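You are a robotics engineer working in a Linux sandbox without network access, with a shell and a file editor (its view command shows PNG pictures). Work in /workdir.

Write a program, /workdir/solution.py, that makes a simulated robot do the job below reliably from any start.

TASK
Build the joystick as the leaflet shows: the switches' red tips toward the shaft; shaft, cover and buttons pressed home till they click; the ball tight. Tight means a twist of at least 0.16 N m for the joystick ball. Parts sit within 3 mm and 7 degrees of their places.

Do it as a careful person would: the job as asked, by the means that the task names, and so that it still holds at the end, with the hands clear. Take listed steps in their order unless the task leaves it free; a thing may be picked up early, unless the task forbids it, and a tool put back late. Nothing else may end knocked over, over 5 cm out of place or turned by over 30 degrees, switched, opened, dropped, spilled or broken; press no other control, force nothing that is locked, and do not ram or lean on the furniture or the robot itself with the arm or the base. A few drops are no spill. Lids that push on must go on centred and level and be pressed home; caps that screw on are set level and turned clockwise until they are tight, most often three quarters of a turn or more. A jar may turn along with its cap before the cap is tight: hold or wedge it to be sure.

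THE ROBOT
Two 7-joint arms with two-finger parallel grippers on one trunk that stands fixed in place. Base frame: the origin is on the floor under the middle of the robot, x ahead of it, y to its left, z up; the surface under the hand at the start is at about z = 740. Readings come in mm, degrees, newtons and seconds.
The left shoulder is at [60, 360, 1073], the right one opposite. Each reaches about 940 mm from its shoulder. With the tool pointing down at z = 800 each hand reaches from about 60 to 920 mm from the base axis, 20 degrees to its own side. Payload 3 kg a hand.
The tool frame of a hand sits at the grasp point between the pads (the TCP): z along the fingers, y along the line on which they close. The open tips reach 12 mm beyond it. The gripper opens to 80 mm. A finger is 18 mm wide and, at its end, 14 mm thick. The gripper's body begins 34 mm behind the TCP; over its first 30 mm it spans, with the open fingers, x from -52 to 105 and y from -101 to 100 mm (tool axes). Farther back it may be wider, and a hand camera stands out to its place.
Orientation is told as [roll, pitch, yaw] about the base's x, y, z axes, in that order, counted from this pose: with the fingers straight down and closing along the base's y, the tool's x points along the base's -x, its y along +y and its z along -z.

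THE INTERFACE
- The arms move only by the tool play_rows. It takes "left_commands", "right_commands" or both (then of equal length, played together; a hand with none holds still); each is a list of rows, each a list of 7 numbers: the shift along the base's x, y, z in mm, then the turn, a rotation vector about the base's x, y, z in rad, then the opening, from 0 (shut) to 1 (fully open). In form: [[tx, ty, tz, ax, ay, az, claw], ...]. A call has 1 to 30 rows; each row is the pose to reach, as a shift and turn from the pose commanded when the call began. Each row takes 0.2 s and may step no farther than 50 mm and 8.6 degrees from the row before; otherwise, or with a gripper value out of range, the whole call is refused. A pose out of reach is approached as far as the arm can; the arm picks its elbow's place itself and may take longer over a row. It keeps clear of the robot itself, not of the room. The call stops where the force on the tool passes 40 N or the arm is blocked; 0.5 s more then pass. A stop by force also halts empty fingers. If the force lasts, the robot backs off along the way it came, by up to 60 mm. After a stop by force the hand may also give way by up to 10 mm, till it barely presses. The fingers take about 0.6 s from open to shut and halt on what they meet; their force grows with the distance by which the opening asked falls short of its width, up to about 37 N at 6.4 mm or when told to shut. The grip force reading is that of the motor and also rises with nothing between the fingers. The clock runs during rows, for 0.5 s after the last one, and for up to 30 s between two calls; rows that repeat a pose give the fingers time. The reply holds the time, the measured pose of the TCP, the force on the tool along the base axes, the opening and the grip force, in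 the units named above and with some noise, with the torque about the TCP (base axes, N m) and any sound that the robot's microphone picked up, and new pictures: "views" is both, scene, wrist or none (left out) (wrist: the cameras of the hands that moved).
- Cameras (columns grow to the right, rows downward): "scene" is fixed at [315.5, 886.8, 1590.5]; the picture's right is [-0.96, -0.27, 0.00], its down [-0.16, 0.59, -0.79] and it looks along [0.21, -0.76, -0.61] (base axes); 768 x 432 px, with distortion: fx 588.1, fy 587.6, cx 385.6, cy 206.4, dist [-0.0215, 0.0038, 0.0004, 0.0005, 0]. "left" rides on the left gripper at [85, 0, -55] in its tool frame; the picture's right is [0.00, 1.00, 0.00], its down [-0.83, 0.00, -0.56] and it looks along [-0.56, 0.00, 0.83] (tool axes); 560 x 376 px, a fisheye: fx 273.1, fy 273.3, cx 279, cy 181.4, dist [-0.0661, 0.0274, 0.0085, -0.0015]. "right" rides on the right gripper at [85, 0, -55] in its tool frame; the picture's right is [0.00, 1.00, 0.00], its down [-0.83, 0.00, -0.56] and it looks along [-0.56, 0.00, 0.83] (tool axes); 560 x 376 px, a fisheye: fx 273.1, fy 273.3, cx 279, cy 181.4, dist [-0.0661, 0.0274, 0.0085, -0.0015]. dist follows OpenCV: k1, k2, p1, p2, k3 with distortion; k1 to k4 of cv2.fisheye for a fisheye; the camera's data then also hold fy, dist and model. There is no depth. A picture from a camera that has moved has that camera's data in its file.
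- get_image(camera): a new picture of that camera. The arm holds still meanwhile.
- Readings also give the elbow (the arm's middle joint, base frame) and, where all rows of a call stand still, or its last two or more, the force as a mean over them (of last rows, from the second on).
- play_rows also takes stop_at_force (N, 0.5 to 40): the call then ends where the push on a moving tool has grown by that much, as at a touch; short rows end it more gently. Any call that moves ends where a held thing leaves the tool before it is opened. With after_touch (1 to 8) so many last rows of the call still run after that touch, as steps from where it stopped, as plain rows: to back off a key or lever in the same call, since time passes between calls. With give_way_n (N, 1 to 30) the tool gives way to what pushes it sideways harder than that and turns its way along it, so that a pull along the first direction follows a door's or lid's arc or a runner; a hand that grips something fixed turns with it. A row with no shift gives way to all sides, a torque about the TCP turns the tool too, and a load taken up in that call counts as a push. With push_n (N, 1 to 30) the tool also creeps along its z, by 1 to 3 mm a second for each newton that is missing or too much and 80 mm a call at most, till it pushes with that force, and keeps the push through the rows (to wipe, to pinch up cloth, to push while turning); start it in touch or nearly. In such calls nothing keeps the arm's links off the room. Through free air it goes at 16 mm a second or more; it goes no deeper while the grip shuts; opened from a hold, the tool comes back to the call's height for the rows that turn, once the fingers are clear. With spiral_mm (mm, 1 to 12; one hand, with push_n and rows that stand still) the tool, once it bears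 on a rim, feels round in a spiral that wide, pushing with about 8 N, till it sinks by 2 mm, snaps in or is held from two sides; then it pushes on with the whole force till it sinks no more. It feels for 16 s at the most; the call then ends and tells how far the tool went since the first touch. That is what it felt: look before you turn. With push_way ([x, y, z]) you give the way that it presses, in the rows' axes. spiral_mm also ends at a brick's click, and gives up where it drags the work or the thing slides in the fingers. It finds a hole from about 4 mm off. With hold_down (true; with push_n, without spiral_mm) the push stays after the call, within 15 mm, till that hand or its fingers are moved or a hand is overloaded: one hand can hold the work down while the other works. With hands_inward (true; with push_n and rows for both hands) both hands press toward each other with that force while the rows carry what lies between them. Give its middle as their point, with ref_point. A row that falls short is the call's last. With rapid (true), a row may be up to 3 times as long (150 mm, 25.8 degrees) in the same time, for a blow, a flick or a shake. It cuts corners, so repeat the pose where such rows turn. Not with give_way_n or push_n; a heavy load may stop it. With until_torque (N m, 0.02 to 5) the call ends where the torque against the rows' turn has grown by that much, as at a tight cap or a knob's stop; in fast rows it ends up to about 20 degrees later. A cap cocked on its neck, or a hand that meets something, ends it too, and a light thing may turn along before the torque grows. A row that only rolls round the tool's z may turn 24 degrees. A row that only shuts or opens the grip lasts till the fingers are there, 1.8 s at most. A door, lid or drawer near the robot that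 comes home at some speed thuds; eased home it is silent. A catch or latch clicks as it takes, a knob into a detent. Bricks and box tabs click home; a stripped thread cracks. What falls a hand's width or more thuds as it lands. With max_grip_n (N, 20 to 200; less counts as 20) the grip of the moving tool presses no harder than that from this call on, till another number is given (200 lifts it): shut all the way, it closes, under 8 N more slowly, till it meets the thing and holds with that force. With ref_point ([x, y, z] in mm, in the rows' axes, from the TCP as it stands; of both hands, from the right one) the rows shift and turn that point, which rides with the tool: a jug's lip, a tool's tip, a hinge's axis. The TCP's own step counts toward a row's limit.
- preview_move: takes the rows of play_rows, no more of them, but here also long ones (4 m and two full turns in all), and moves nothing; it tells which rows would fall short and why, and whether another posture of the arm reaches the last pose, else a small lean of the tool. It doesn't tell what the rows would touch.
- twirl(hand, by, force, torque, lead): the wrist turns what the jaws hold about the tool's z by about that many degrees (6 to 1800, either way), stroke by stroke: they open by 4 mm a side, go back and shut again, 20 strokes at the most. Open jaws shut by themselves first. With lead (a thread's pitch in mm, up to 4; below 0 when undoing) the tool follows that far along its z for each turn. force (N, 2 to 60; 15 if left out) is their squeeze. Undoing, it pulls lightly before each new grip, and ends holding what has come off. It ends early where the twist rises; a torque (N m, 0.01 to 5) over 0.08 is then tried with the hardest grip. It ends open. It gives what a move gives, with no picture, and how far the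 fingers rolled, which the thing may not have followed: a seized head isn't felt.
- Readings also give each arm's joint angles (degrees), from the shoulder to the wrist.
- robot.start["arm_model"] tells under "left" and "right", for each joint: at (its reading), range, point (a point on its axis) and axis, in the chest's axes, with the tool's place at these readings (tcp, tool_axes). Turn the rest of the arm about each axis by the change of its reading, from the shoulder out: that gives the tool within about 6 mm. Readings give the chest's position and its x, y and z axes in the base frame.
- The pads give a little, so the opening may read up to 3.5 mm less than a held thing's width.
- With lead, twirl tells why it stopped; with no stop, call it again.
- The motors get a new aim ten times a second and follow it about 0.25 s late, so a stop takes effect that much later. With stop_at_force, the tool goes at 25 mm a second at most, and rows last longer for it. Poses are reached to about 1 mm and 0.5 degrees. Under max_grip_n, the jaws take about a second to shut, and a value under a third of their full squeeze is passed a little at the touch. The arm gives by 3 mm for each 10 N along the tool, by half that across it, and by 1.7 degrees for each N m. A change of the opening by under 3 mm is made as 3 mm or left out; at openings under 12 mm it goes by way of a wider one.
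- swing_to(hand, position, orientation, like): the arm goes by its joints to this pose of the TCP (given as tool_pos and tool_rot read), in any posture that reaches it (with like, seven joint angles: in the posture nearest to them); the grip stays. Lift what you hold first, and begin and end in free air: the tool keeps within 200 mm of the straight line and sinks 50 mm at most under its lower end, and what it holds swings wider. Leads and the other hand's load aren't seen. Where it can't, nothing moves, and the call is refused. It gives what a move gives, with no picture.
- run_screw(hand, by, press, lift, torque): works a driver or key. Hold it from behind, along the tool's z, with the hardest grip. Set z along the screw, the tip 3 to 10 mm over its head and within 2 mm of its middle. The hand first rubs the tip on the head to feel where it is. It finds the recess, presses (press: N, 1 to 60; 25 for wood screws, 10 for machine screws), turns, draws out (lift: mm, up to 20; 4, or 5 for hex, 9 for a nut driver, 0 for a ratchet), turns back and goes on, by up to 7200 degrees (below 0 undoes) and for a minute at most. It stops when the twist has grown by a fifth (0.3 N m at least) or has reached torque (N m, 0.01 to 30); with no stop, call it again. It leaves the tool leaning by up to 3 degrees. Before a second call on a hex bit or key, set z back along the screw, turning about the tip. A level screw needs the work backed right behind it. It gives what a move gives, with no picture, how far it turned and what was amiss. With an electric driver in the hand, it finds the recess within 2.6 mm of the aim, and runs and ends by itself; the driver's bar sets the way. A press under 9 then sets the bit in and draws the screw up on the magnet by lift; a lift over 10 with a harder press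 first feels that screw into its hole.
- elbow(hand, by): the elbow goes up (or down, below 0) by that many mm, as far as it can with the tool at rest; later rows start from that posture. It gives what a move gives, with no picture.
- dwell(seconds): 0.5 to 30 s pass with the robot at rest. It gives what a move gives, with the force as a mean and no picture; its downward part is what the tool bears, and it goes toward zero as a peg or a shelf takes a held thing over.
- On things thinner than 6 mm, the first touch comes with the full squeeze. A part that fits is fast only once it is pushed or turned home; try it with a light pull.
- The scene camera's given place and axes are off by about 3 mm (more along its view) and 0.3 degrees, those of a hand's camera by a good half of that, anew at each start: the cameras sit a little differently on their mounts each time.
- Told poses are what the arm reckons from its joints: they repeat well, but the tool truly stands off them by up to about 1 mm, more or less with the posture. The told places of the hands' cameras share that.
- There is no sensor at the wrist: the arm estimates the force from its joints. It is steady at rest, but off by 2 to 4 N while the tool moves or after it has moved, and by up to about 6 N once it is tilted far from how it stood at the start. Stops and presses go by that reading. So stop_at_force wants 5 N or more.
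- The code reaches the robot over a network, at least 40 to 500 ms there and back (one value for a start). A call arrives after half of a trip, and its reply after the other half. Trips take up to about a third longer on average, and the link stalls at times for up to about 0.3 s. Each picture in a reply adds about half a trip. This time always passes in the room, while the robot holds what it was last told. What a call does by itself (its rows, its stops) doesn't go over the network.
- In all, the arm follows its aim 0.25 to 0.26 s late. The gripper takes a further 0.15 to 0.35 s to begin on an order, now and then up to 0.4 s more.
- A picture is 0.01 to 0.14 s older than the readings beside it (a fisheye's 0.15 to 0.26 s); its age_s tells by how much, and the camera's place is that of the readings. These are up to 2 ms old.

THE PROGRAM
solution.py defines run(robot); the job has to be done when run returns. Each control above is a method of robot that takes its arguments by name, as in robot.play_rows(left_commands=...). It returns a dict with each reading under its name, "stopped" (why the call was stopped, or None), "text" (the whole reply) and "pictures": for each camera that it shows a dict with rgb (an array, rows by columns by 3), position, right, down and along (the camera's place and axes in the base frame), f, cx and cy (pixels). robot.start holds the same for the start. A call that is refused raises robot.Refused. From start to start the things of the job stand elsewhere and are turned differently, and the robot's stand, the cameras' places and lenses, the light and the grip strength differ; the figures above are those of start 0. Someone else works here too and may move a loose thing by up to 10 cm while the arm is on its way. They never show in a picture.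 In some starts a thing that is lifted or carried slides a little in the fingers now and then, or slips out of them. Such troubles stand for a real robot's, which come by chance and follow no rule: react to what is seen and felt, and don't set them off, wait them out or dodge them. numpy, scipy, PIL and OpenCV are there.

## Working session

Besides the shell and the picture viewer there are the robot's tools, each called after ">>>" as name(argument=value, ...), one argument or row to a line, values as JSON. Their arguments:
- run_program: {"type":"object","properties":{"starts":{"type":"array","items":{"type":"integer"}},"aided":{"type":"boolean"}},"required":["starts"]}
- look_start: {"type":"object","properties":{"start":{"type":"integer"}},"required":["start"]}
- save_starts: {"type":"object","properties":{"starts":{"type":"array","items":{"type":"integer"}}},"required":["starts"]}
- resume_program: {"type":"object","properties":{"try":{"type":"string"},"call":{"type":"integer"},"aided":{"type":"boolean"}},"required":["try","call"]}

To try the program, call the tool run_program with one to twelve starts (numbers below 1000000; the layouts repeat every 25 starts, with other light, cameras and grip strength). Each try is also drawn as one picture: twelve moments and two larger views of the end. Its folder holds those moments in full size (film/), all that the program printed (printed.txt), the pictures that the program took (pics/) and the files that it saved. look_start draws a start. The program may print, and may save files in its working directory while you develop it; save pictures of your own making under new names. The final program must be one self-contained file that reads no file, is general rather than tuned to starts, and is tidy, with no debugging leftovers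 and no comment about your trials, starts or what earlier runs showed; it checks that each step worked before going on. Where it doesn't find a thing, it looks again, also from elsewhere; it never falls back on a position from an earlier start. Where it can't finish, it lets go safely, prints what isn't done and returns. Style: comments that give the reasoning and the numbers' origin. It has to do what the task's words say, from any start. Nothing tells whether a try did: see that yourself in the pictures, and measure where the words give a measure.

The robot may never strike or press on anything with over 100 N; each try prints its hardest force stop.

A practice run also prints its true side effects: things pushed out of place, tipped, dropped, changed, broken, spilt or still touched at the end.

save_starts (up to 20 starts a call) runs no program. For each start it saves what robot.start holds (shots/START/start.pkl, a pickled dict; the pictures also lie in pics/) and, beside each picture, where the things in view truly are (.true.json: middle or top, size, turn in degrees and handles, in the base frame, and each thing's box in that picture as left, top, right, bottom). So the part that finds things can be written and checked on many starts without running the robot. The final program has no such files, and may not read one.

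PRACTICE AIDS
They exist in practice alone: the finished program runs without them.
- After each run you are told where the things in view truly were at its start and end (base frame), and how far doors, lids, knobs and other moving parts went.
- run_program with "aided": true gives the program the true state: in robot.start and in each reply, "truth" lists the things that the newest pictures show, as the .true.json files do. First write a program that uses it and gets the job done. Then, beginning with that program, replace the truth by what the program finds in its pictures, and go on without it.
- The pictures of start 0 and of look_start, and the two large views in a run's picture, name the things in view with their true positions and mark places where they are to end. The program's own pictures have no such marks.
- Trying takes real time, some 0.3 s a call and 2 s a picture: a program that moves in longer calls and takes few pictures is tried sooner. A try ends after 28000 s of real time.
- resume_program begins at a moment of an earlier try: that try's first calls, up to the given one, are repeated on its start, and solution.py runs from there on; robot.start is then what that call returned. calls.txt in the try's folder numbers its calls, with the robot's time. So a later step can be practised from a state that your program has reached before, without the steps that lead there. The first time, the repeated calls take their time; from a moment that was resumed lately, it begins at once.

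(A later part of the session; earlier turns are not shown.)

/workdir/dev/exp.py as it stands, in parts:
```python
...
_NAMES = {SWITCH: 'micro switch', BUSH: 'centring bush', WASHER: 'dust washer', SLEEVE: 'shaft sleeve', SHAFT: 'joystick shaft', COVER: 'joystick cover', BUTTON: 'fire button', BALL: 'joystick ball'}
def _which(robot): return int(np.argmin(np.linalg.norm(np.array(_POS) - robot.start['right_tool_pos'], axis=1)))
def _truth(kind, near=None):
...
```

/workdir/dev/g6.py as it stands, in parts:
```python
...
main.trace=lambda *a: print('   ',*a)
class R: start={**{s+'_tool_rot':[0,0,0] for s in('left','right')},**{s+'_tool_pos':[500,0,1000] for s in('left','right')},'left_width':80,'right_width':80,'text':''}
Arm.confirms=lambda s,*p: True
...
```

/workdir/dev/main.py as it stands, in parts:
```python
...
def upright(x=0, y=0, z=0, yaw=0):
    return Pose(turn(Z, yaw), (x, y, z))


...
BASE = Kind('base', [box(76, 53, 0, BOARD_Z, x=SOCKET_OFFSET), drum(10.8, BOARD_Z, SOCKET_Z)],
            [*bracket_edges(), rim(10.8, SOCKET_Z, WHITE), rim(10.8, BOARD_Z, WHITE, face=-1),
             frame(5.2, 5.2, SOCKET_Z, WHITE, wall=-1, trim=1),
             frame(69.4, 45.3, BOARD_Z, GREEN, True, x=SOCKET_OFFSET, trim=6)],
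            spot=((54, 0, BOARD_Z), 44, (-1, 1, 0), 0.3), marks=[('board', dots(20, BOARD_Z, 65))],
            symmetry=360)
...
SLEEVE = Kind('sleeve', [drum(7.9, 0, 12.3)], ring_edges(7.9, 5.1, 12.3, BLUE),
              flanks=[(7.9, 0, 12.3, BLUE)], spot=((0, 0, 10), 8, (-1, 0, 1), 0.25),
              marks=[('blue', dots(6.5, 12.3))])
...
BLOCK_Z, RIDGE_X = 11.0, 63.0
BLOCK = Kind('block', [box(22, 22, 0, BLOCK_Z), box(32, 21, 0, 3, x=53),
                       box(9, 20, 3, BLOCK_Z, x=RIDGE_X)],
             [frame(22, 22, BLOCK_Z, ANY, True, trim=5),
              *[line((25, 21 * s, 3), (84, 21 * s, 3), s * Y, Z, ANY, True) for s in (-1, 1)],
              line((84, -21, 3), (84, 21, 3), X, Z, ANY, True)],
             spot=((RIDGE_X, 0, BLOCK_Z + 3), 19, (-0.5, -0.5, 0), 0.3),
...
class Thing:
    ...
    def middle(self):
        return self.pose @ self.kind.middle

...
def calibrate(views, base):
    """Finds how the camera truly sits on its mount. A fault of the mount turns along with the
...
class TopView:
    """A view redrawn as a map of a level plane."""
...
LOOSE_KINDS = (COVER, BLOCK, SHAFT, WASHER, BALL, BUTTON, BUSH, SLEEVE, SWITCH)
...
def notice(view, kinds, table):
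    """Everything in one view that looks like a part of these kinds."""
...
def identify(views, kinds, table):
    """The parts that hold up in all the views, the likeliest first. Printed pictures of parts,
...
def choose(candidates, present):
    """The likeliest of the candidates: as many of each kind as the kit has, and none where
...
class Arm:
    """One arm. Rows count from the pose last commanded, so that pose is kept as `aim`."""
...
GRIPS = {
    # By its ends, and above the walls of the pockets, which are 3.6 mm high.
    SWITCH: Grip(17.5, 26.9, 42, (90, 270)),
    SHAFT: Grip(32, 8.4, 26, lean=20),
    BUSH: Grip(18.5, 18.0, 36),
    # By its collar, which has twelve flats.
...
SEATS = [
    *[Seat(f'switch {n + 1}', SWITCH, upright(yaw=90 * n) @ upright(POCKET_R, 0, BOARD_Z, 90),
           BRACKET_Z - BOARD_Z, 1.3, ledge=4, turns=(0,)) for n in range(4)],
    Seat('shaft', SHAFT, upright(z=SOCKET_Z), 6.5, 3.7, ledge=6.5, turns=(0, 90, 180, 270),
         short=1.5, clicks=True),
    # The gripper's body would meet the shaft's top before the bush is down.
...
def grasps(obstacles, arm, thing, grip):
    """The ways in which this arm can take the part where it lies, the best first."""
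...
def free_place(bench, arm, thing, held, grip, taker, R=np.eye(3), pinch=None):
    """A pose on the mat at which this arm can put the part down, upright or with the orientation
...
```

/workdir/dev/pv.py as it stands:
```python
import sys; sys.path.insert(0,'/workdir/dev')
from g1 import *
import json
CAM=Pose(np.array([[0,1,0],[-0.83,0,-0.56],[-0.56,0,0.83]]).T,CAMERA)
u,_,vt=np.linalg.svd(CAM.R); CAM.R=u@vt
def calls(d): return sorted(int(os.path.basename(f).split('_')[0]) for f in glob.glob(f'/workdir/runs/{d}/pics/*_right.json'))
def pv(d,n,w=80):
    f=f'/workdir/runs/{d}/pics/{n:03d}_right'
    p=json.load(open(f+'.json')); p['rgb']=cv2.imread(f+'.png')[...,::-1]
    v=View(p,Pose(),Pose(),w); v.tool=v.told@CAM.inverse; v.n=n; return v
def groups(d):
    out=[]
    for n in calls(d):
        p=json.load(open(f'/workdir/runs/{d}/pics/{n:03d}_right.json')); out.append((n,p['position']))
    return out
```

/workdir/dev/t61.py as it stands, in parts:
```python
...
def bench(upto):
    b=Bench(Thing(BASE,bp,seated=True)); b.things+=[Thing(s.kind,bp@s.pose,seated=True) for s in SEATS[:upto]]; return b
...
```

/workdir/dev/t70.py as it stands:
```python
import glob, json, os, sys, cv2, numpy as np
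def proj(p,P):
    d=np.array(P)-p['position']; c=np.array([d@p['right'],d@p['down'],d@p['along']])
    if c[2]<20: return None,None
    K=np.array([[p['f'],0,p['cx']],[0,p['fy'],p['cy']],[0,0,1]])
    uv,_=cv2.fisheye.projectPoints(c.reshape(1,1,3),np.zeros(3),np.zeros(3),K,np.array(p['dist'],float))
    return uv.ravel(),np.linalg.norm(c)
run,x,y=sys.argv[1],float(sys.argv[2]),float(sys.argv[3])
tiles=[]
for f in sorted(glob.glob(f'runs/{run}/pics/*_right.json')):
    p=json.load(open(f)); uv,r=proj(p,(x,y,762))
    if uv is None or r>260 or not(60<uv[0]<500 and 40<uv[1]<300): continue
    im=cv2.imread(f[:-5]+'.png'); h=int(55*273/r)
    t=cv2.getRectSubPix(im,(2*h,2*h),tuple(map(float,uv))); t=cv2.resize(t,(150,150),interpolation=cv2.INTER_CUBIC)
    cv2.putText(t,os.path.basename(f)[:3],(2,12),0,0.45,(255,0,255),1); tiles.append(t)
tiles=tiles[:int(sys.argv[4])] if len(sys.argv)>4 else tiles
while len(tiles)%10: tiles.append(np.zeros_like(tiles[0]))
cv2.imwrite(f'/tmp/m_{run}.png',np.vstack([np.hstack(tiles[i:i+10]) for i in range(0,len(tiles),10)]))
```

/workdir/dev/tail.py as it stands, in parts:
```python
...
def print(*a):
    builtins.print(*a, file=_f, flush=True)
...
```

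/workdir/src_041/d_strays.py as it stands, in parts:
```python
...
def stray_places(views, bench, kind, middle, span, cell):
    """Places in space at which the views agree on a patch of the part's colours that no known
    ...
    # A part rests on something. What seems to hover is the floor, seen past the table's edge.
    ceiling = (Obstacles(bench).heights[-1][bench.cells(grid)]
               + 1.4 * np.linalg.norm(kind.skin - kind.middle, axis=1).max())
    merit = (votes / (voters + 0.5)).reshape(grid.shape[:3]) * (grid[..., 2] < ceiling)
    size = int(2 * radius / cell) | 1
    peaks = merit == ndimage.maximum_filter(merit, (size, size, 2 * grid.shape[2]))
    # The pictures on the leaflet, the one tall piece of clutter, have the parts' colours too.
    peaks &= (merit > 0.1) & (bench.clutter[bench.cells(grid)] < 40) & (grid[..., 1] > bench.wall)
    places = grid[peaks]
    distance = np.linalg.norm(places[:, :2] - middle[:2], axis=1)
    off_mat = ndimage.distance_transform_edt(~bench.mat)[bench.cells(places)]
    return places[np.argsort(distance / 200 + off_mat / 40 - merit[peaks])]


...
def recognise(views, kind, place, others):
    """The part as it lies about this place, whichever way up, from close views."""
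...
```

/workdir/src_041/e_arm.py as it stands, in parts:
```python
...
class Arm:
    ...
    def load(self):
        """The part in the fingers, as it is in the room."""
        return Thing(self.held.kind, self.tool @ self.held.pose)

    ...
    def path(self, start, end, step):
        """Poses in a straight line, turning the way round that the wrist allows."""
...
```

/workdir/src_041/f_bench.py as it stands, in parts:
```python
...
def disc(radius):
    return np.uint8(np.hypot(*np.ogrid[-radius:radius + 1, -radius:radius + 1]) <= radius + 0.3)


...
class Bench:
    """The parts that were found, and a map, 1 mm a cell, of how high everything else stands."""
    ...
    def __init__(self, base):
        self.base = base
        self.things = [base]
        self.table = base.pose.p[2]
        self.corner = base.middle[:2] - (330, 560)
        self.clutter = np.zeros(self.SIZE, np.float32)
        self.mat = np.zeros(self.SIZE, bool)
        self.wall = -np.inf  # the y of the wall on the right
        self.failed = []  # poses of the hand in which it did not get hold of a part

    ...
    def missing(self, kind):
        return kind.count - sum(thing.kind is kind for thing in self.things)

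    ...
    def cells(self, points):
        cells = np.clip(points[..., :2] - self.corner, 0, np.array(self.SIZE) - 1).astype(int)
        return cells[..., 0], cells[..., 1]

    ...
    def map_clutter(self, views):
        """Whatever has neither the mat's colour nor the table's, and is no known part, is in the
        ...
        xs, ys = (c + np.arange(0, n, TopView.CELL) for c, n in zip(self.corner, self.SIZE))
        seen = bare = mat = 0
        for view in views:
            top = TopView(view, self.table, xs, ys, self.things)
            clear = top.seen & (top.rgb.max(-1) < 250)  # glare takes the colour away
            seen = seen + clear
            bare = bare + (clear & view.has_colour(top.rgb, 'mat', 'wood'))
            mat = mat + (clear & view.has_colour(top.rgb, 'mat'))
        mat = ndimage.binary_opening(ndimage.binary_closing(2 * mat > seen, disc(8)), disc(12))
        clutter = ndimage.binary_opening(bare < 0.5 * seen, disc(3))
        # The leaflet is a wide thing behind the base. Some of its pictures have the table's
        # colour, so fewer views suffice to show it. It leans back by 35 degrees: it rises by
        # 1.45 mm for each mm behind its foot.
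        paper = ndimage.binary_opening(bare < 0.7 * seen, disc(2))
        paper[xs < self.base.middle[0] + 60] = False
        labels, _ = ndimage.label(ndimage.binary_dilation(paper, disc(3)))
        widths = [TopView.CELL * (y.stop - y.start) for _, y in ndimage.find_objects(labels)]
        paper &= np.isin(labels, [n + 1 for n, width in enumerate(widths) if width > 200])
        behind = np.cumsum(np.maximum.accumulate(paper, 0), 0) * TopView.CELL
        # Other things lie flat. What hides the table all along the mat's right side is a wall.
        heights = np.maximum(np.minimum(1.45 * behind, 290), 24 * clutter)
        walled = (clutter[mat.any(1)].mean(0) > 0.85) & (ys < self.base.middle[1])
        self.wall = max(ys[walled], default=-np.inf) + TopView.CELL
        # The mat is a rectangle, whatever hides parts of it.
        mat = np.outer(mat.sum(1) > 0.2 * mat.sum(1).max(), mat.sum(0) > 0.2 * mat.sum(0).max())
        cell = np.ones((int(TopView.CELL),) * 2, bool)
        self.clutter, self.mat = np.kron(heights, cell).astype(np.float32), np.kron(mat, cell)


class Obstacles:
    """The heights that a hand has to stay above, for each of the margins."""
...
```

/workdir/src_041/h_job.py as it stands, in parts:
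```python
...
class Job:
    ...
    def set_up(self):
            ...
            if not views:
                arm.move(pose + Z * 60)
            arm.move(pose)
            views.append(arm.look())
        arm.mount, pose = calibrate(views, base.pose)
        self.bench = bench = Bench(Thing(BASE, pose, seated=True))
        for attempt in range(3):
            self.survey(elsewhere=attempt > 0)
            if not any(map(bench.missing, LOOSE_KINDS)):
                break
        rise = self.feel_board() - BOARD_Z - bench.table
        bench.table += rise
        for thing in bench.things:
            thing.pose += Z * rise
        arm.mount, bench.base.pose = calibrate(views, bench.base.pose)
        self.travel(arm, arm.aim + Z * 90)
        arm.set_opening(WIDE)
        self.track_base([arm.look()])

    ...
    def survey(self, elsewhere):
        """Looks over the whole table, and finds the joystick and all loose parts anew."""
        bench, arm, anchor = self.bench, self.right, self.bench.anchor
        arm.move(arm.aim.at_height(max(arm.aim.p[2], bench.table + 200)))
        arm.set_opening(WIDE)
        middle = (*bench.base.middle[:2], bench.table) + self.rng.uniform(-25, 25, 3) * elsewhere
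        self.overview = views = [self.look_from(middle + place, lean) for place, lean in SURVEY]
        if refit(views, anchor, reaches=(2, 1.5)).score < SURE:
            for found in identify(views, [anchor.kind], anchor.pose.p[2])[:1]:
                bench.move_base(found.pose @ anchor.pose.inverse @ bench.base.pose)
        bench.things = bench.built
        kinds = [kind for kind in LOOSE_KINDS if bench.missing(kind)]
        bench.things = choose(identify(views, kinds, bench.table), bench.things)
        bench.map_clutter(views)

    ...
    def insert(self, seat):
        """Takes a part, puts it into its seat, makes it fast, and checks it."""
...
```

View /workdir/runs/042_start128/film.png

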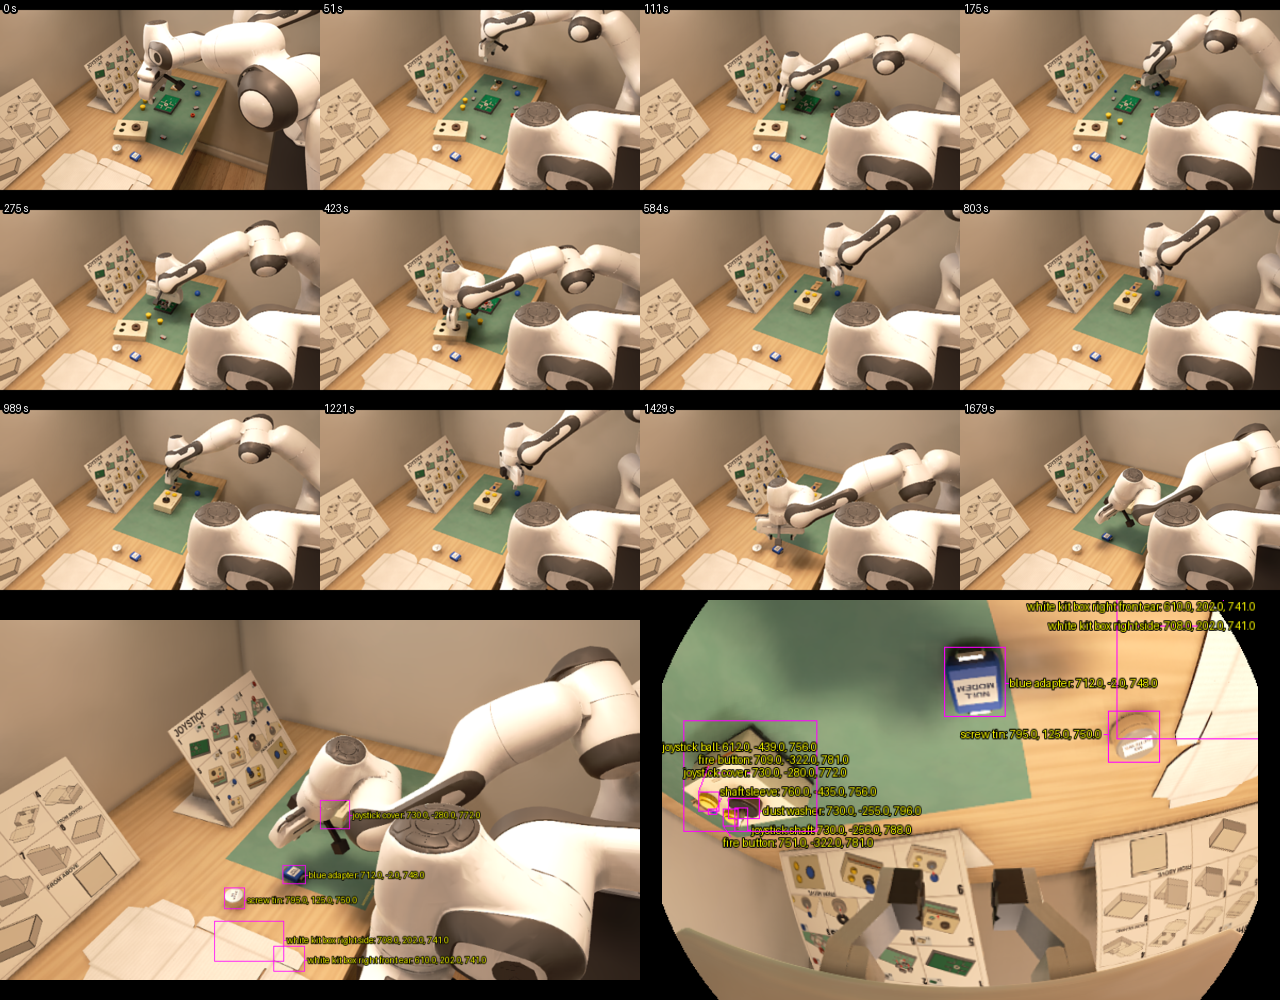

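View /workdir/runs/042_start132/film.png

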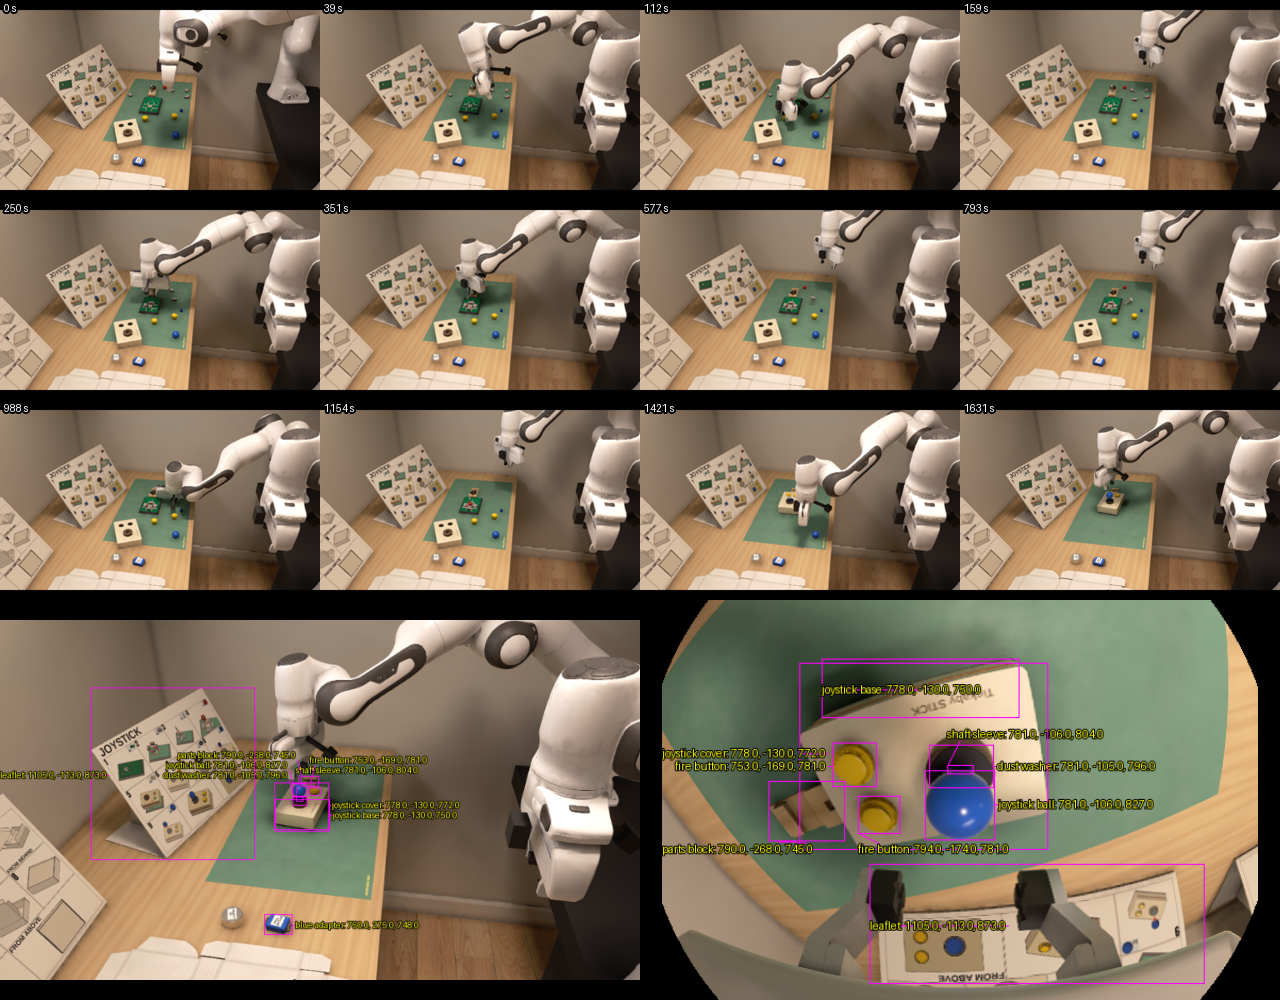

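```bash
cd /workdir; cat > dev/t71.py <<'EOF'
import glob, json, os, sys, cv2, numpy as np
from t70p import proj
run=sys.argv[1]; P=tuple(map(float,sys.argv[2:5])); lo=int(sys.argv[5]); half=float(sys.argv[6]); out=sys.argv[7]
tiles=[]
for f in sorted(glob.glob(f'runs/{run}/pics/*_right.json'),key=lambda f:int(os.path.basename(f).split('_')[0])):
    n=int(os.path.basename(f).split('_')[0])
    if n<lo: continue
    p=json.load(open(f)); uv,r=proj(p,P)
    if uv is None or r>230 or not(40<uv[0]<520 and 20<uv[1]<330): continue
    im=cv2.imread(f[:-5]+'.png'); h=int(half*273/r)
    t=cv2.getRectSubPix(im,(2*h,2*h),tuple(map(float,uv))); t=cv2.resize(t,(150,150),interpolation=cv2.INTER_CUBIC)
    cv2.putText(t,str(n),(2,12),0,0.45,(255,0,255),1); tiles.append(t)
tiles=tiles[:60]
while len(tiles)%10: tiles.append(np.zeros_like(tiles[0]))
cv2.imwrite(out,np.vstack([np.hstack(tiles[i:i+10]) for i in range(0,len(tiles),10)]))
EOF
sed -n 1,7p dev/t70.py > dev/t70p.py
PYTHONPATH=dev python dev/t71.py 042_start128 760 -435 756 500 45 /tmp/a.png
PYTHONPATH=dev python - <<'EOF'
import glob,json,os
L=sorted((int(os.path.basename(f).split('_')[0]),json.load(open(f))['position']) for f in glob.glob('runs/042_start128/pics/*_right.json'))
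print(' '.join(f"{n}:{p[0]:.0f},{p[1]:.0f},{p[2]:.0f}" for n,p in L if n>480))
EOF
sed -n 1,30p dev/vw.py; cat dev/build.sh dev/final.sh; ls src
```

```text
481:852,-272,872 511:784,-333,885 515:763,-311,850 533:862,-482,880 536:755,-538,879 539:700,-430,880 542:806,-375,880 589:808,-407,852 593:832,-368,819 610:843,-459,872 614:738,-517,871 617:679,-412,871 620:784,-354,872 625:723,-433,899 629:677,-433,856 647:842,-459,872 650:738,-517,872 653:680,-412,872 656:785,-353,872 661:722,-435,900 665:676,-434,857 683:843,-459,871 686:738,-517,871 689:679,-412,872 692:785,-353,872 697:720,-434,899 701:675,-434,856 719:843,-458,872 722:738,-516,871 725:680,-411,872 728:785,-353,871 733:721,-435,900 738:675,-435,856 755:842,-459,872 758:737,-517,872 761:679,-412,872 764:783,-353,872 769:721,-434,899 774:676,-435,857 792:842,-458,872 795:737,-517,871 798:679,-411,872 801:785,-353,872 808:615,-28,1054 811:616,-178,1054 814:615,-348,1054 817:615,-498,1054 820:715,-418,1024 823:716,-268,1024 826:716,-118,1024 832:755,98,925 838:632,-24,1027 841:632,-174,1027 844:632,-344,1027 847:631,-494,1026 851:732,-414,997 854:732,-264,997 857:722,-116,997 862:782,143,884 865:743,29,883 868:629,68,884 871:669,182,884 949:628,-63,1063 952:628,-213,1063 956:628,-383,1063 959:628,-533,1063 962:728,-452,1033 965:728,-303,1033 968:728,-153,1034 974:754,98,924 980:593,-22,1054 983:594,-171,1054 986:594,-341,1053 989:594,-491,1054 992:694,-412,1024 995:694,-261,1024 998:694,-111,1024 1004:778,143,872 1007:739,30,872 1010:625,70,872 1013:664,183,872 1074:599,-44,1028 1077:599,-194,1028 1080:600,-364,1028 1083:600,-514,1029 1086:700,-433,999 1089:700,-284,998 1092:700,-133,999 1098:762,162,868 1101:726,48,868 1104:611,83,868 1107:647,198,868 1112:620,94,900 1126:773,103,871 1129:730,-9,871 1132:618,35,871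 1135:660,147,872 1170:635,88,848 1174:591,91,814 1184:591,-31,1059 1187:591,-180,1059 1190:591,-351,1059 1193:591,-501,1059 1196:691,-421,1029 1199:691,-271,1029 1202:691,-121,1030 1207:772,110,883 1210:730,-2,883 1213:617,40,884 1217:659,153,884 1269:616,-45,1077 1272:616,-196,1077 1275:616,-366,1077 1278:616,-516,1077 1281:716,-436,1047 1284:716,-285,1046 1287:716,-135,1046 1292:802,107,875 1295:757,-4,876 1298:645,41,876 1301:690,152,876 1305:655,105,931 1320:777,65,874 1323:729,-46,874 1326:619,2,874 1329:667,113,874 1336:638,31,907 1340:627,45,876 1349:634,-31,1060 1352:634,-180,1059 1355:634,-350,1059 1358:634,-500,1058 1361:734,-421,1030 1364:734,-270,1029 1368:720,-125,1029 1373:774,67,871 1376:727,-43,872 1379:616,4,872 1382:663,114,872 1392:656,54,932 1406:779,17,874 1409:726,-91,874 1412:618,-37,874 1415:670,70,874 1449:635,2,848 1453:593,17,812
"""usage: vw.py rundir out.png sc n1 n2 ... : draws the fits of the given views"""
import sys; sys.path.insert(0,'/workdir/dev')
from util import *
def loadviews(d):
    views,saves=pickle.load(open(d+'/views.pkl','rb'))
    out=[]
    for n,p,m,t,w,tr,fits in views:
        v=View(p,Pose(*m),Pose(*t),w); v.n=n; v.truth=tr; v.fits=fits; out.append(v)
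    return out,saves
KINDS={k.name:k for k in (*LOOSE_KINDS,BASE)}
if __name__=='__main__':
    V,_=loadviews(sys.argv[1]); ims=[]
    for a in sys.argv[4:]:
        full=a.endswith('f'); i=int(a.rstrip('f')); v=V[i]
        th=[Thing(KINDS[f[1]],Pose(f[2],f[3])) for f in v.fits if f[1] in KINDS]
        ims.append(draw(v,th,float(sys.argv[3]) if not full else 1,full=full or not th,label=f'v{i}'))
    cv2.imwrite(sys.argv[2],mont(ims) if 0 else np.hstack([np.pad(im,((0,max(i.shape[0] for i in ims)-im.shape[0]),(0,4),(0,0))) for im in ims]))
#!/bin/bash
cd /workdir; cat src/[a-y]_*.py > dev/main.py; cat dev/main.py dev/tail.py > solution.py
#!/bin/bash
cd /workdir; bash dev/build.sh; grep -v '^ *trace(' dev/main.py > solution.py
python3 - <<'PY'
import ast,re,builtins
s=open('/workdir/solution.py').read(); t=ast.parse(s)
names=re.findall(r'[A-Za-z_]\w*',s)
from collections import Counter
c=Counter(names)
defs=[n.name for n in ast.walk(t) if isinstance(n,(ast.FunctionDef,ast.ClassDef))]+[n.id for n in ast.walk(t) if isinstance(n,ast.Name) and isinstance(n.ctx,ast.Store)]+[a.asname or a.name for n in ast.walk(t) if isinstance(n,(ast.Import,ast.ImportFrom)) for a in n.names]
print('once:',sorted({d for d in defs if c[d]<2}))
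args={a.arg for n in ast.walk(t) if isinstance(n,ast.arguments) for a in n.args+n.kwonlyargs+[x for x in (n.vararg,n.kwarg) if x]}|{n.name for n in ast.walk(t) if isinstance(n,ast.ExceptHandler)}
print('undefined:',sorted({n.id for n in ast.walk(t) if isinstance(n,ast.Name) and isinstance(n.ctx,ast.Load)}-set(defs)-args-set(dir(builtins))))
print('long:',[i+1 for i,l in enumerate(s.split('\n')) if len(l)>100],'lines',s.count('\n'))
print([l for l in s.split('\n') if re.search(r'trace|truth|open\(|debug|trial',l)])
PY
a_geometry.py
b_parts.py
c_vision.py
d_finding.py
d_strays.py
e_arm.py
f_bench.py
g_planning.py
h_job.pyTraceback (most recent call last):
  File "/workdir/dev/t71.py", line 1, in <module>
    import glob, json, os, sys, cv2, numpy as np
ModuleNotFoundError: No module named 'cv2'
```

View /tmp/a.png

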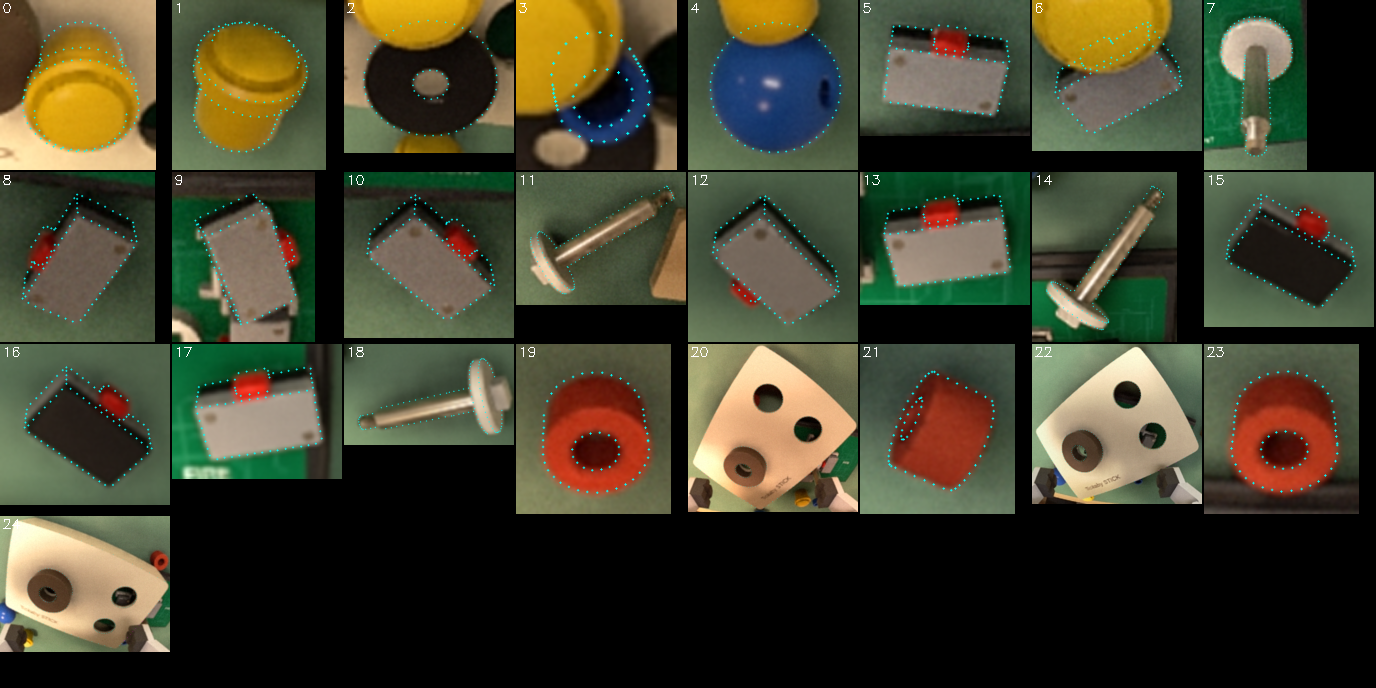

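```bash
cd /workdir; python dev/t71.py 042_start128 760 -435 756 470 45 /tmp/a128.png; python - <<'EOF'
import glob,json,os
L=sorted((int(os.path.basename(f).split('_')[0]),json.load(open(f))['position']) for f in glob.glob('runs/042_start128/pics/*_right.json'))
print(' '.join(f"{n}:{p[0]:.0f},{p[1]:.0f},{p[2]:.0f}" for n,p in L if n<60 or 440<n<535))
EOF
```

```text
0:346,-385,1100 8:480,-180,1121 13:733,-216,911 17:692,-256,911 20:731,-296,910 24:772,-258,911 29:610,-40,1050 32:610,-190,1051 36:610,-360,1051 39:610,-510,1051 43:710,-429,1021 46:710,-279,1021 50:711,-130,1021 446:585,-24,1072 450:586,-174,1072 453:586,-344,1072 456:585,-493,1072 459:686,-414,1042 462:686,-264,1042 465:686,-114,1042 471:922,-370,872 475:824,-440,871 478:755,-342,872 481:852,-272,872 511:784,-333,885 515:763,-311,850 533:862,-482,880
```

View /tmp/a128.png

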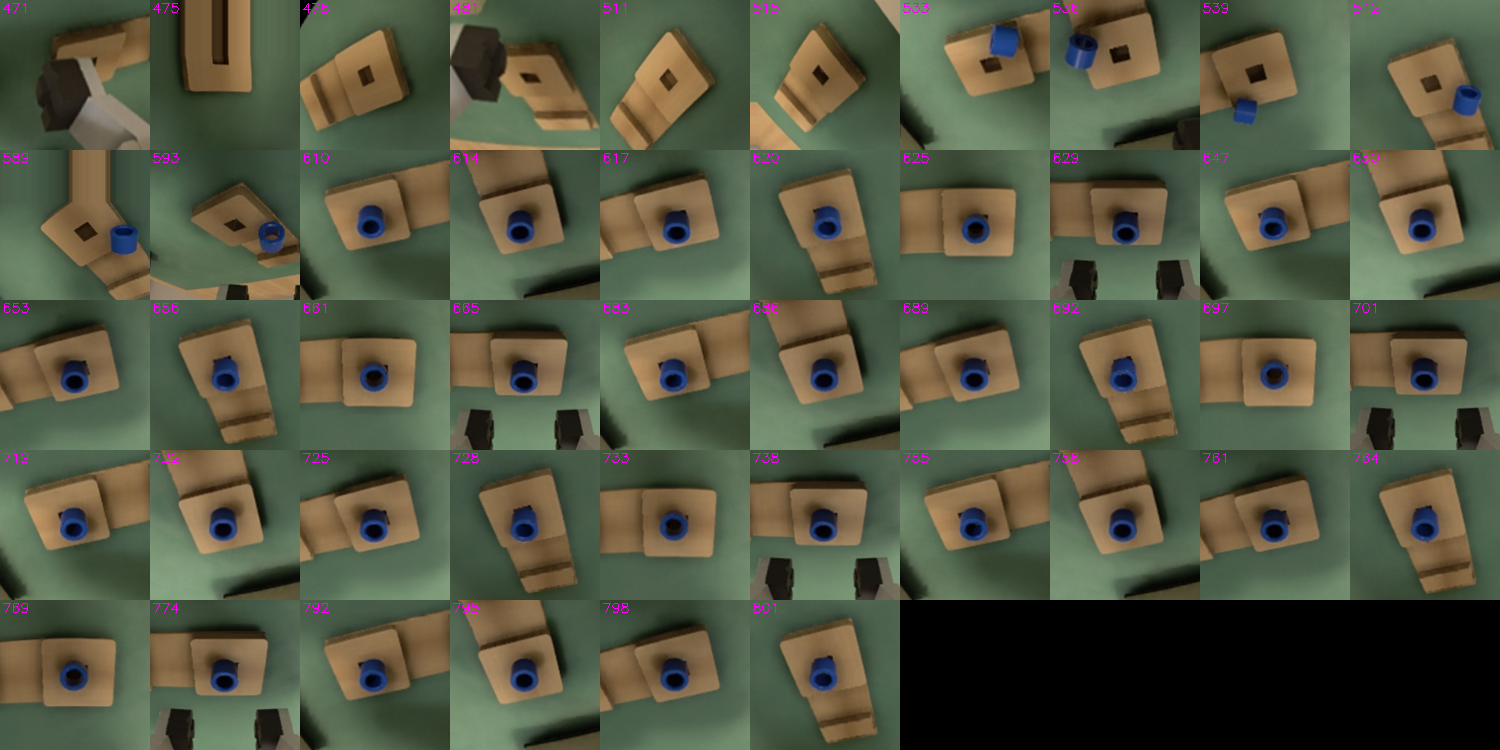

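```bash
cd /workdir; python - <<'EOF'
def sub(f,a,b):
    s=open(f).read(); assert s.count(a)==1,(f,a,s.count(a)); open(f,'w').write(s.replace(a,b))
f='src/f_bench.py'
sub(f,"""        self.mat = np.zeros(self.SIZE, bool)
""","""        self.mat = np.zeros(self.SIZE, bool)
        self.foreign = np.zeros(self.SIZE, bool)  # where things lie that are no part of the kit
""")
sub(f,"""        mat = ndimage.binary_opening(ndimage.binary_closing(2 * mat > seen, disc(8)), disc(12))
""","""        wood = 2 * (bare - mat) > seen
        mat = ndimage.binary_opening(ndimage.binary_closing(2 * mat > seen, disc(8)), disc(12))
""")
sub(f,"""        cell = np.ones((int(TopView.CELL),) * 2, bool)
""","""        if self.missing(BLOCK):  # once the washer is off it, the block is just wood on the mat
            block = ndimage.binary_opening(wood & ndimage.binary_erosion(mat, disc(5)), disc(3))
            heights = np.maximum(heights, BLOCK_Z * ndimage.binary_dilation(block, disc(2)))
        cell = np.ones((int(TopView.CELL),) * 2, bool)
""")
f='src/d_strays.py'
sub(f,"""    places = grid[peaks]
""","""    places = grid[peaks & ~bench.foreign[bench.cells(grid)]]
""")
f='src/h_job.py'
sub(f,"""            if not any(map(bench.missing, LOOSE_KINDS)):
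                break
""","""            if not any(map(bench.missing, LOOSE_KINDS)):
                # With the whole kit accounted for, the rest is never to be taken for a lost part.
                bench.foreign = ndimage.binary_dilation((bench.clutter > 0) & ~bench.mat, disc(4))
                break
""")
sub(f,"""        bench.things = choose(identify(views, kinds, bench.table), bench.things)
""","""        candidates = [thing for thing in identify(views, kinds, bench.table)
                      if not bench.foreign[bench.cells(thing.middle)]]
        bench.things = choose(candidates, bench.things)
""")
EOF
bash dev/final.sh
cat > dev/t72.py <<'EOF'
import sys,time; sys.path.insert(0,'/workdir/dev')
from pv import *
import main; main.trace=lambda *a:None
d='042_start128'; C=calls(d)
first=[pv(d,m) for m in C[1:6]]
base=max(notice(first[0],[BASE],740),key=lambda t:t.score)
mount,bp=calibrate(first[1:5],base.pose)
def grp(n,k):
    i=C.index(n); out=[pv(d,m) for m in C[i:i+k]]
    for v in out: v.pose=v.told@mount
    return out
b=Bench(Thing(BASE,bp,seated=True)); S=grp(29,7)
b.things=choose(identify(S,LOOSE_KINDS,b.table),b.things); b.map_clutter(S)
print('missing',[k.name for k in LOOSE_KINDS if b.missing(k)])
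foreign=ndimage.binary_dilation((b.clutter>0)&~b.mat,disc(4))
def pic(b): return np.dstack([np.clip(b.clutter*8,0,255),b.mat*90,foreign*160]).astype(np.uint8)[::-2,::-2]
ims=[pic(b)]
b.things=[b.base]+[Thing(s.kind,bp@s.pose,seated=True) for s in SEATS[:10]]
for n in (446,808,838):
    S=grp(n,7); b.things=b.built; b.foreign=foreign
    kinds=[k for k in LOOSE_KINDS if b.missing(k)]
    c=identify(S,kinds,b.table); print(n,[(ps(t),bool(foreign[b.cells(t.middle)])) for t in c])
    b.things=choose([t for t in c if not foreign[b.cells(t.middle)]],b.things); b.map_clutter(S); ims.append(pic(b))
    P=stray_places(S,b,SLEEVE,np.array((760,-435,756.)),400,4)[:8]; print(P.round())
    if n==808:
        V=grp(792,4); Q=stray_places(V,b,SLEEVE,P[0],36,1.5); t=recognise(V,SLEEVE,Q[0],[]); print(ps(t))
        t.pose=upright(*t.middle[:2],751); b.things.append(t); b.map_clutter(S)
        class R: start={'right_tool_rot':[0,0,0],'right_tool_pos':[600,-250,950],'right_width':80,'text':''}
        arm=Arm(R,'right'); arm.confirms=lambda *a:True
        g=grasps(Obstacles(b,[t]),arm,t,GRIPS[SLEEVE]); print('grasps',len(g))
        if g: print(free_place(b,arm,t,g[0].hand.inverse,g[0].grip,arm).p)
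cv2.imwrite('/tmp/t72.png',np.vstack([np.hstack(ims[:2]),np.hstack(ims[2:])]))
EOF
time python dev/t72.py
```

```text
once: ['__add__', '__matmul__', '__post_init__', 'run']
undefined: []
long: [] lines 2200
[]
missing []
446 [('ball (611.58,-438.59,740.00) yaw 0.0 tilt 0.0 s=0.90', False), ('sleeve (838.83,-354.92,740.00) yaw 0.0 tilt 0.0 s=0.64', False), ('sleeve (713.61,115.21,740.00) yaw 0.0 tilt 0.0 s=0.52', True), ('sleeve (685.16,139.68,740.00) yaw 0.0 tilt 0.0 s=0.37', True)]
[]
808 [('ball (611.35,-438.65,740.00) yaw 0.0 tilt 0.0 s=0.92', False), ('block (412.85,-353.63,740.00) yaw -0.3 tilt 0.0 s=0.48', False), ('sleeve (761.27,-435.51,740.00) yaw 0.0 tilt 0.0 s=0.41', False), ('sleeve (761.81,-441.55,740.00) yaw 0.0 tilt 0.0 s=0.39', False), ('block (412.77,-222.69,740.00) yaw -0.1 tilt 0.0 s=0.32', False)]
Traceback (most recent call last):
  File "/workdir/dev/t72.py", line 24, in <module>
    P=stray_places(S,b,SLEEVE,np.array((760,-435,756.)),400,4)[:8]; print(P.round())
      ~~~~~~~~~~~~^^^^^^^^^^^^^^^^^^^^^^^^^^^^^^^^^^^^^^^^^^^^
  File "/workdir/dev/main.py", line 790, in stray_places
    return places[np.argsort(distance / 200 + off_mat / 40 - merit[peaks])]
           ~~~~~~^^^^^^^^^^^^^^^^^^^^^^^^^^^^^^^^^^^^^^^^^^^^^^^^^^^^^^^^^^
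IndexError: index 1 is out of bounds for axis 0 with size 1

real	0m40.505s
user	0m39.515s
sys	0m0.427s
```

View /tmp/t72.png

```text
The path /tmp/t72.png does not exist. Please provide a valid path.
```

```bash
cd /workdir; python - <<'EOF'
def sub(f,a,b):
    s=open(f).read(); assert s.count(a)==1,(f,a,s.count(a)); open(f,'w').write(s.replace(a,b))
sub('src/d_strays.py',"""    places = grid[peaks & ~bench.foreign[bench.cells(grid)]]
""","""    peaks &= ~bench.foreign[bench.cells(grid)]
    places = grid[peaks]
""")
sub('src/f_bench.py',"""        if self.missing(BLOCK):  # once the washer is off it, the block is just wood on the mat
            block = ndimage.binary_opening(wood & ndimage.binary_erosion(mat, disc(5)), disc(3))
            heights = np.maximum(heights, BLOCK_Z * ndimage.binary_dilation(block, disc(2)))
""","""        # The block is noticed by the washer on it. Without that, it is just wood on the mat.
        block = ndimage.binary_opening(wood & ndimage.binary_erosion(mat, disc(8)), disc(4))
        heights = np.maximum(heights, BLOCK_Z * ndimage.binary_dilation(block, disc(2)))
""")
EOF
bash dev/final.sh
cat > dev/t73.py <<'EOF'
import sys,time; sys.path.insert(0,'/workdir/dev')
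from pv import *
import main; main.trace=lambda *a:None
for s in map(int,sys.argv[1:]):
    d=f"{'041' if s<124 else '042'}_start{s}"; C=calls(d)
    first=[pv(d,m) for m in C[1:13]]
    base=max(notice(first[0],[BASE],740),key=lambda t:t.score)
    mount,bp=calibrate(first[1:5],base.pose); S=first[5:]
    for v in S: v.pose=v.told@mount
    b=Bench(Thing(BASE,bp,seated=True))
    b.things=choose(identify(S,LOOSE_KINDS,b.table),b.things); b.map_clutter(S)
    foreign=ndimage.binary_dilation((b.clutter>0)&~b.mat,disc(4))
    print(s,'missing',[k.name for k in LOOSE_KINDS if b.missing(k)],'wood cells',int(((b.clutter==BLOCK_Z)).sum()),'parts on foreign',[t.kind.name for t in b.things if foreign[b.cells(t.middle)]],'foreign on mat',int((foreign&ndimage.binary_erosion(b.mat,iterations=6)).sum()),flush=True)
EOF
(python dev/t72.py; python dev/t73.py 112 113 114 115 116 117 118 119 120) > /tmp/o1 2>&1 &
python dev/t73.py $(seq 121 135) > /tmp/o2 2>&1; wait; cat /tmp/o1 /tmp/o2
```

```text
once: ['__add__', '__matmul__', '__post_init__', 'run']
undefined: []
long: [] lines 2201
[]
missing []
446 [('ball (611.58,-438.59,740.00) yaw 0.0 tilt 0.0 s=0.90', False), ('sleeve (838.83,-354.92,740.00) yaw 0.0 tilt 0.0 s=0.64', False), ('sleeve (713.61,115.21,740.00) yaw 0.0 tilt 0.0 s=0.52', True), ('sleeve (685.16,139.68,740.00) yaw 0.0 tilt 0.0 s=0.37', True)]
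[]
808 [('ball (611.35,-438.65,740.00) yaw 0.0 tilt 0.0 s=0.92', False), ('block (412.85,-353.63,740.00) yaw -0.3 tilt 0.0 s=0.48', False), ('sleeve (761.27,-435.51,740.00) yaw 0.0 tilt 0.0 s=0.41', False), ('sleeve (761.81,-441.55,740.00) yaw 0.0 tilt 0.0 s=0.39', False), ('block (412.77,-222.69,740.00) yaw -0.1 tilt 0.0 s=0.32', False)]
[[ 760. -435.  758.]]
sleeve (760.02,-434.38,750.41) yaw -0.0 tilt 1.0 s=0.85
grasps 107
[ 670.35789894 -480.12366154  740.        ]
838 [('ball (611.28,-438.55,740.00) yaw 0.0 tilt 0.0 s=0.87', False), ('sleeve (760.44,-435.34,740.00) yaw 0.0 tilt 0.0 s=0.39', False)]
[[ 760. -435.  758.]]
112 missing [] wood cells 0 parts on foreign [] foreign on mat 0
113 missing ['button'] wood cells 0 parts on foreign [] foreign on mat 0
114 missing ['button'] wood cells 0 parts on foreign [] foreign on mat 0
115 missing [] wood cells 0 parts on foreign [] foreign on mat 0
116 missing [] wood cells 0 parts on foreign [] foreign on mat 0
117 missing [] wood cells 0 parts on foreign [] foreign on mat 0
118 missing [] wood cells 0 parts on foreign [] foreign on mat 0
119 missing [] wood cells 0 parts on foreign [] foreign on mat 0
120 missing [] wood cells 0 parts on foreign [] foreign on mat 0
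121 missing [] wood cells 0 parts on foreign [] foreign on mat 0
122 missing [] wood cells 0 parts on foreign [] foreign on mat 0
123 missing [] wood cells 0 parts on foreign [] foreign on mat 0
124 missing [] wood cells 0 parts on foreign [] foreign on mat 0
125 missing [] wood cells 0 parts on foreign [] foreign on mat 0
126 missing [] wood cells 0 parts on foreign [] foreign on mat 0
127 missing ['button'] wood cells 0 parts on foreign [] foreign on mat 0
128 missing [] wood cells 0 parts on foreign [] foreign on mat 0
129 missing [] wood cells 0 parts on foreign [] foreign on mat 0
130 missing [] wood cells 0 parts on foreign [] foreign on mat 0
131 missing [] wood cells 0 parts on foreign [] foreign on mat 0
132 missing [] wood cells 0 parts on foreign [] foreign on mat 0
133 missing [] wood cells 0 parts on foreign [] foreign on mat 0
134 missing [] wood cells 0 parts on foreign [] foreign on mat 0
135 missing [] wood cells 0 parts on foreign [] foreign on mat 0
```

View /tmp/t72.png

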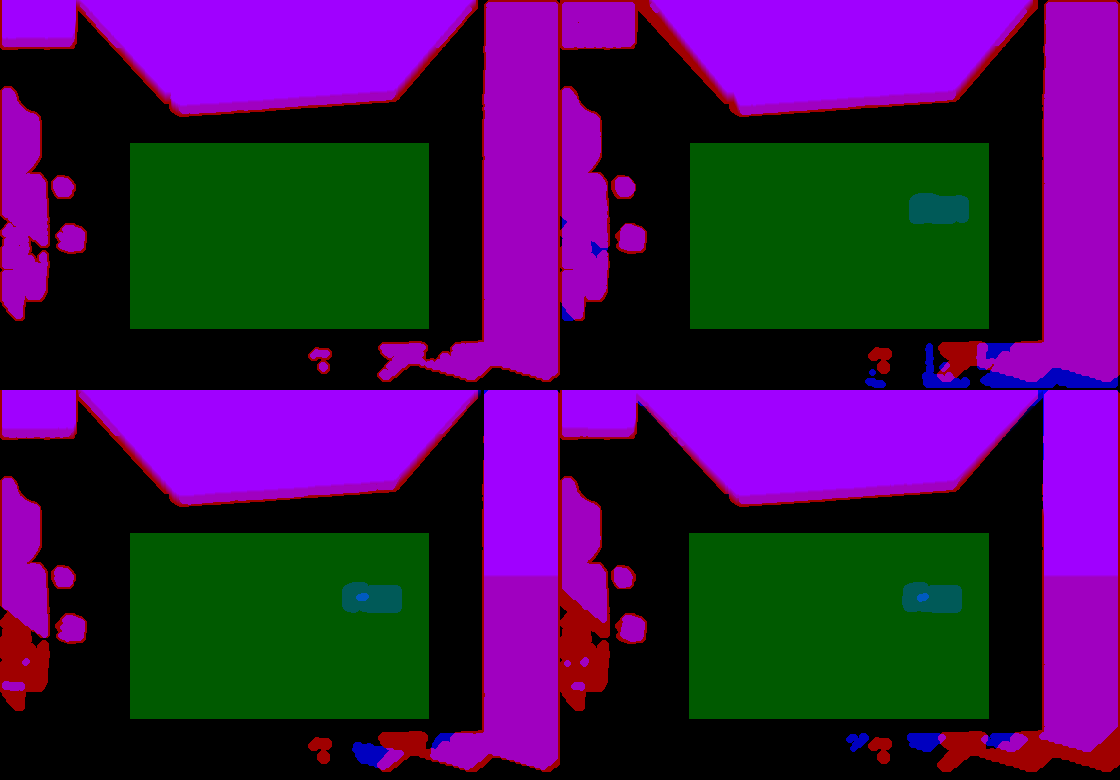

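```bash
cd /workdir; diff dev/final_041.py solution.py; cp solution.py dev/final_043.py; python -c "import solution; print(solution.run)"
```

```text
786a787
>     peaks &= ~bench.foreign[bench.cells(grid)]
1099a1101
>         self.foreign = np.zeros(self.SIZE, bool)  # where things lie that are no part of the kit
1160a1163
>         wood = 2 * (bare - mat) > seen
1177a1181,1183
>         # The block is noticed by the washer on it. Without that, it is just wood on the mat.
>         block = ndimage.binary_opening(wood & ndimage.binary_erosion(mat, disc(8)), disc(4))
>         heights = np.maximum(heights, BLOCK_Z * ndimage.binary_dilation(block, disc(2)))
1651a1658,1659
>                 # With the whole kit accounted for, the rest is never to be taken for a lost part.
>                 bench.foreign = ndimage.binary_dilation((bench.clutter > 0) & ~bench.mat, disc(4))
1687c1695,1697
<         bench.things = choose(identify(views, kinds, bench.table), bench.things)
---
>         candidates = [thing for thing in identify(views, kinds, bench.table)
>                       if not bench.foreign[bench.cells(thing.middle)]]
>         bench.things = choose(candidates, bench.things)
<function run at 0x7faeff74a340>
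```

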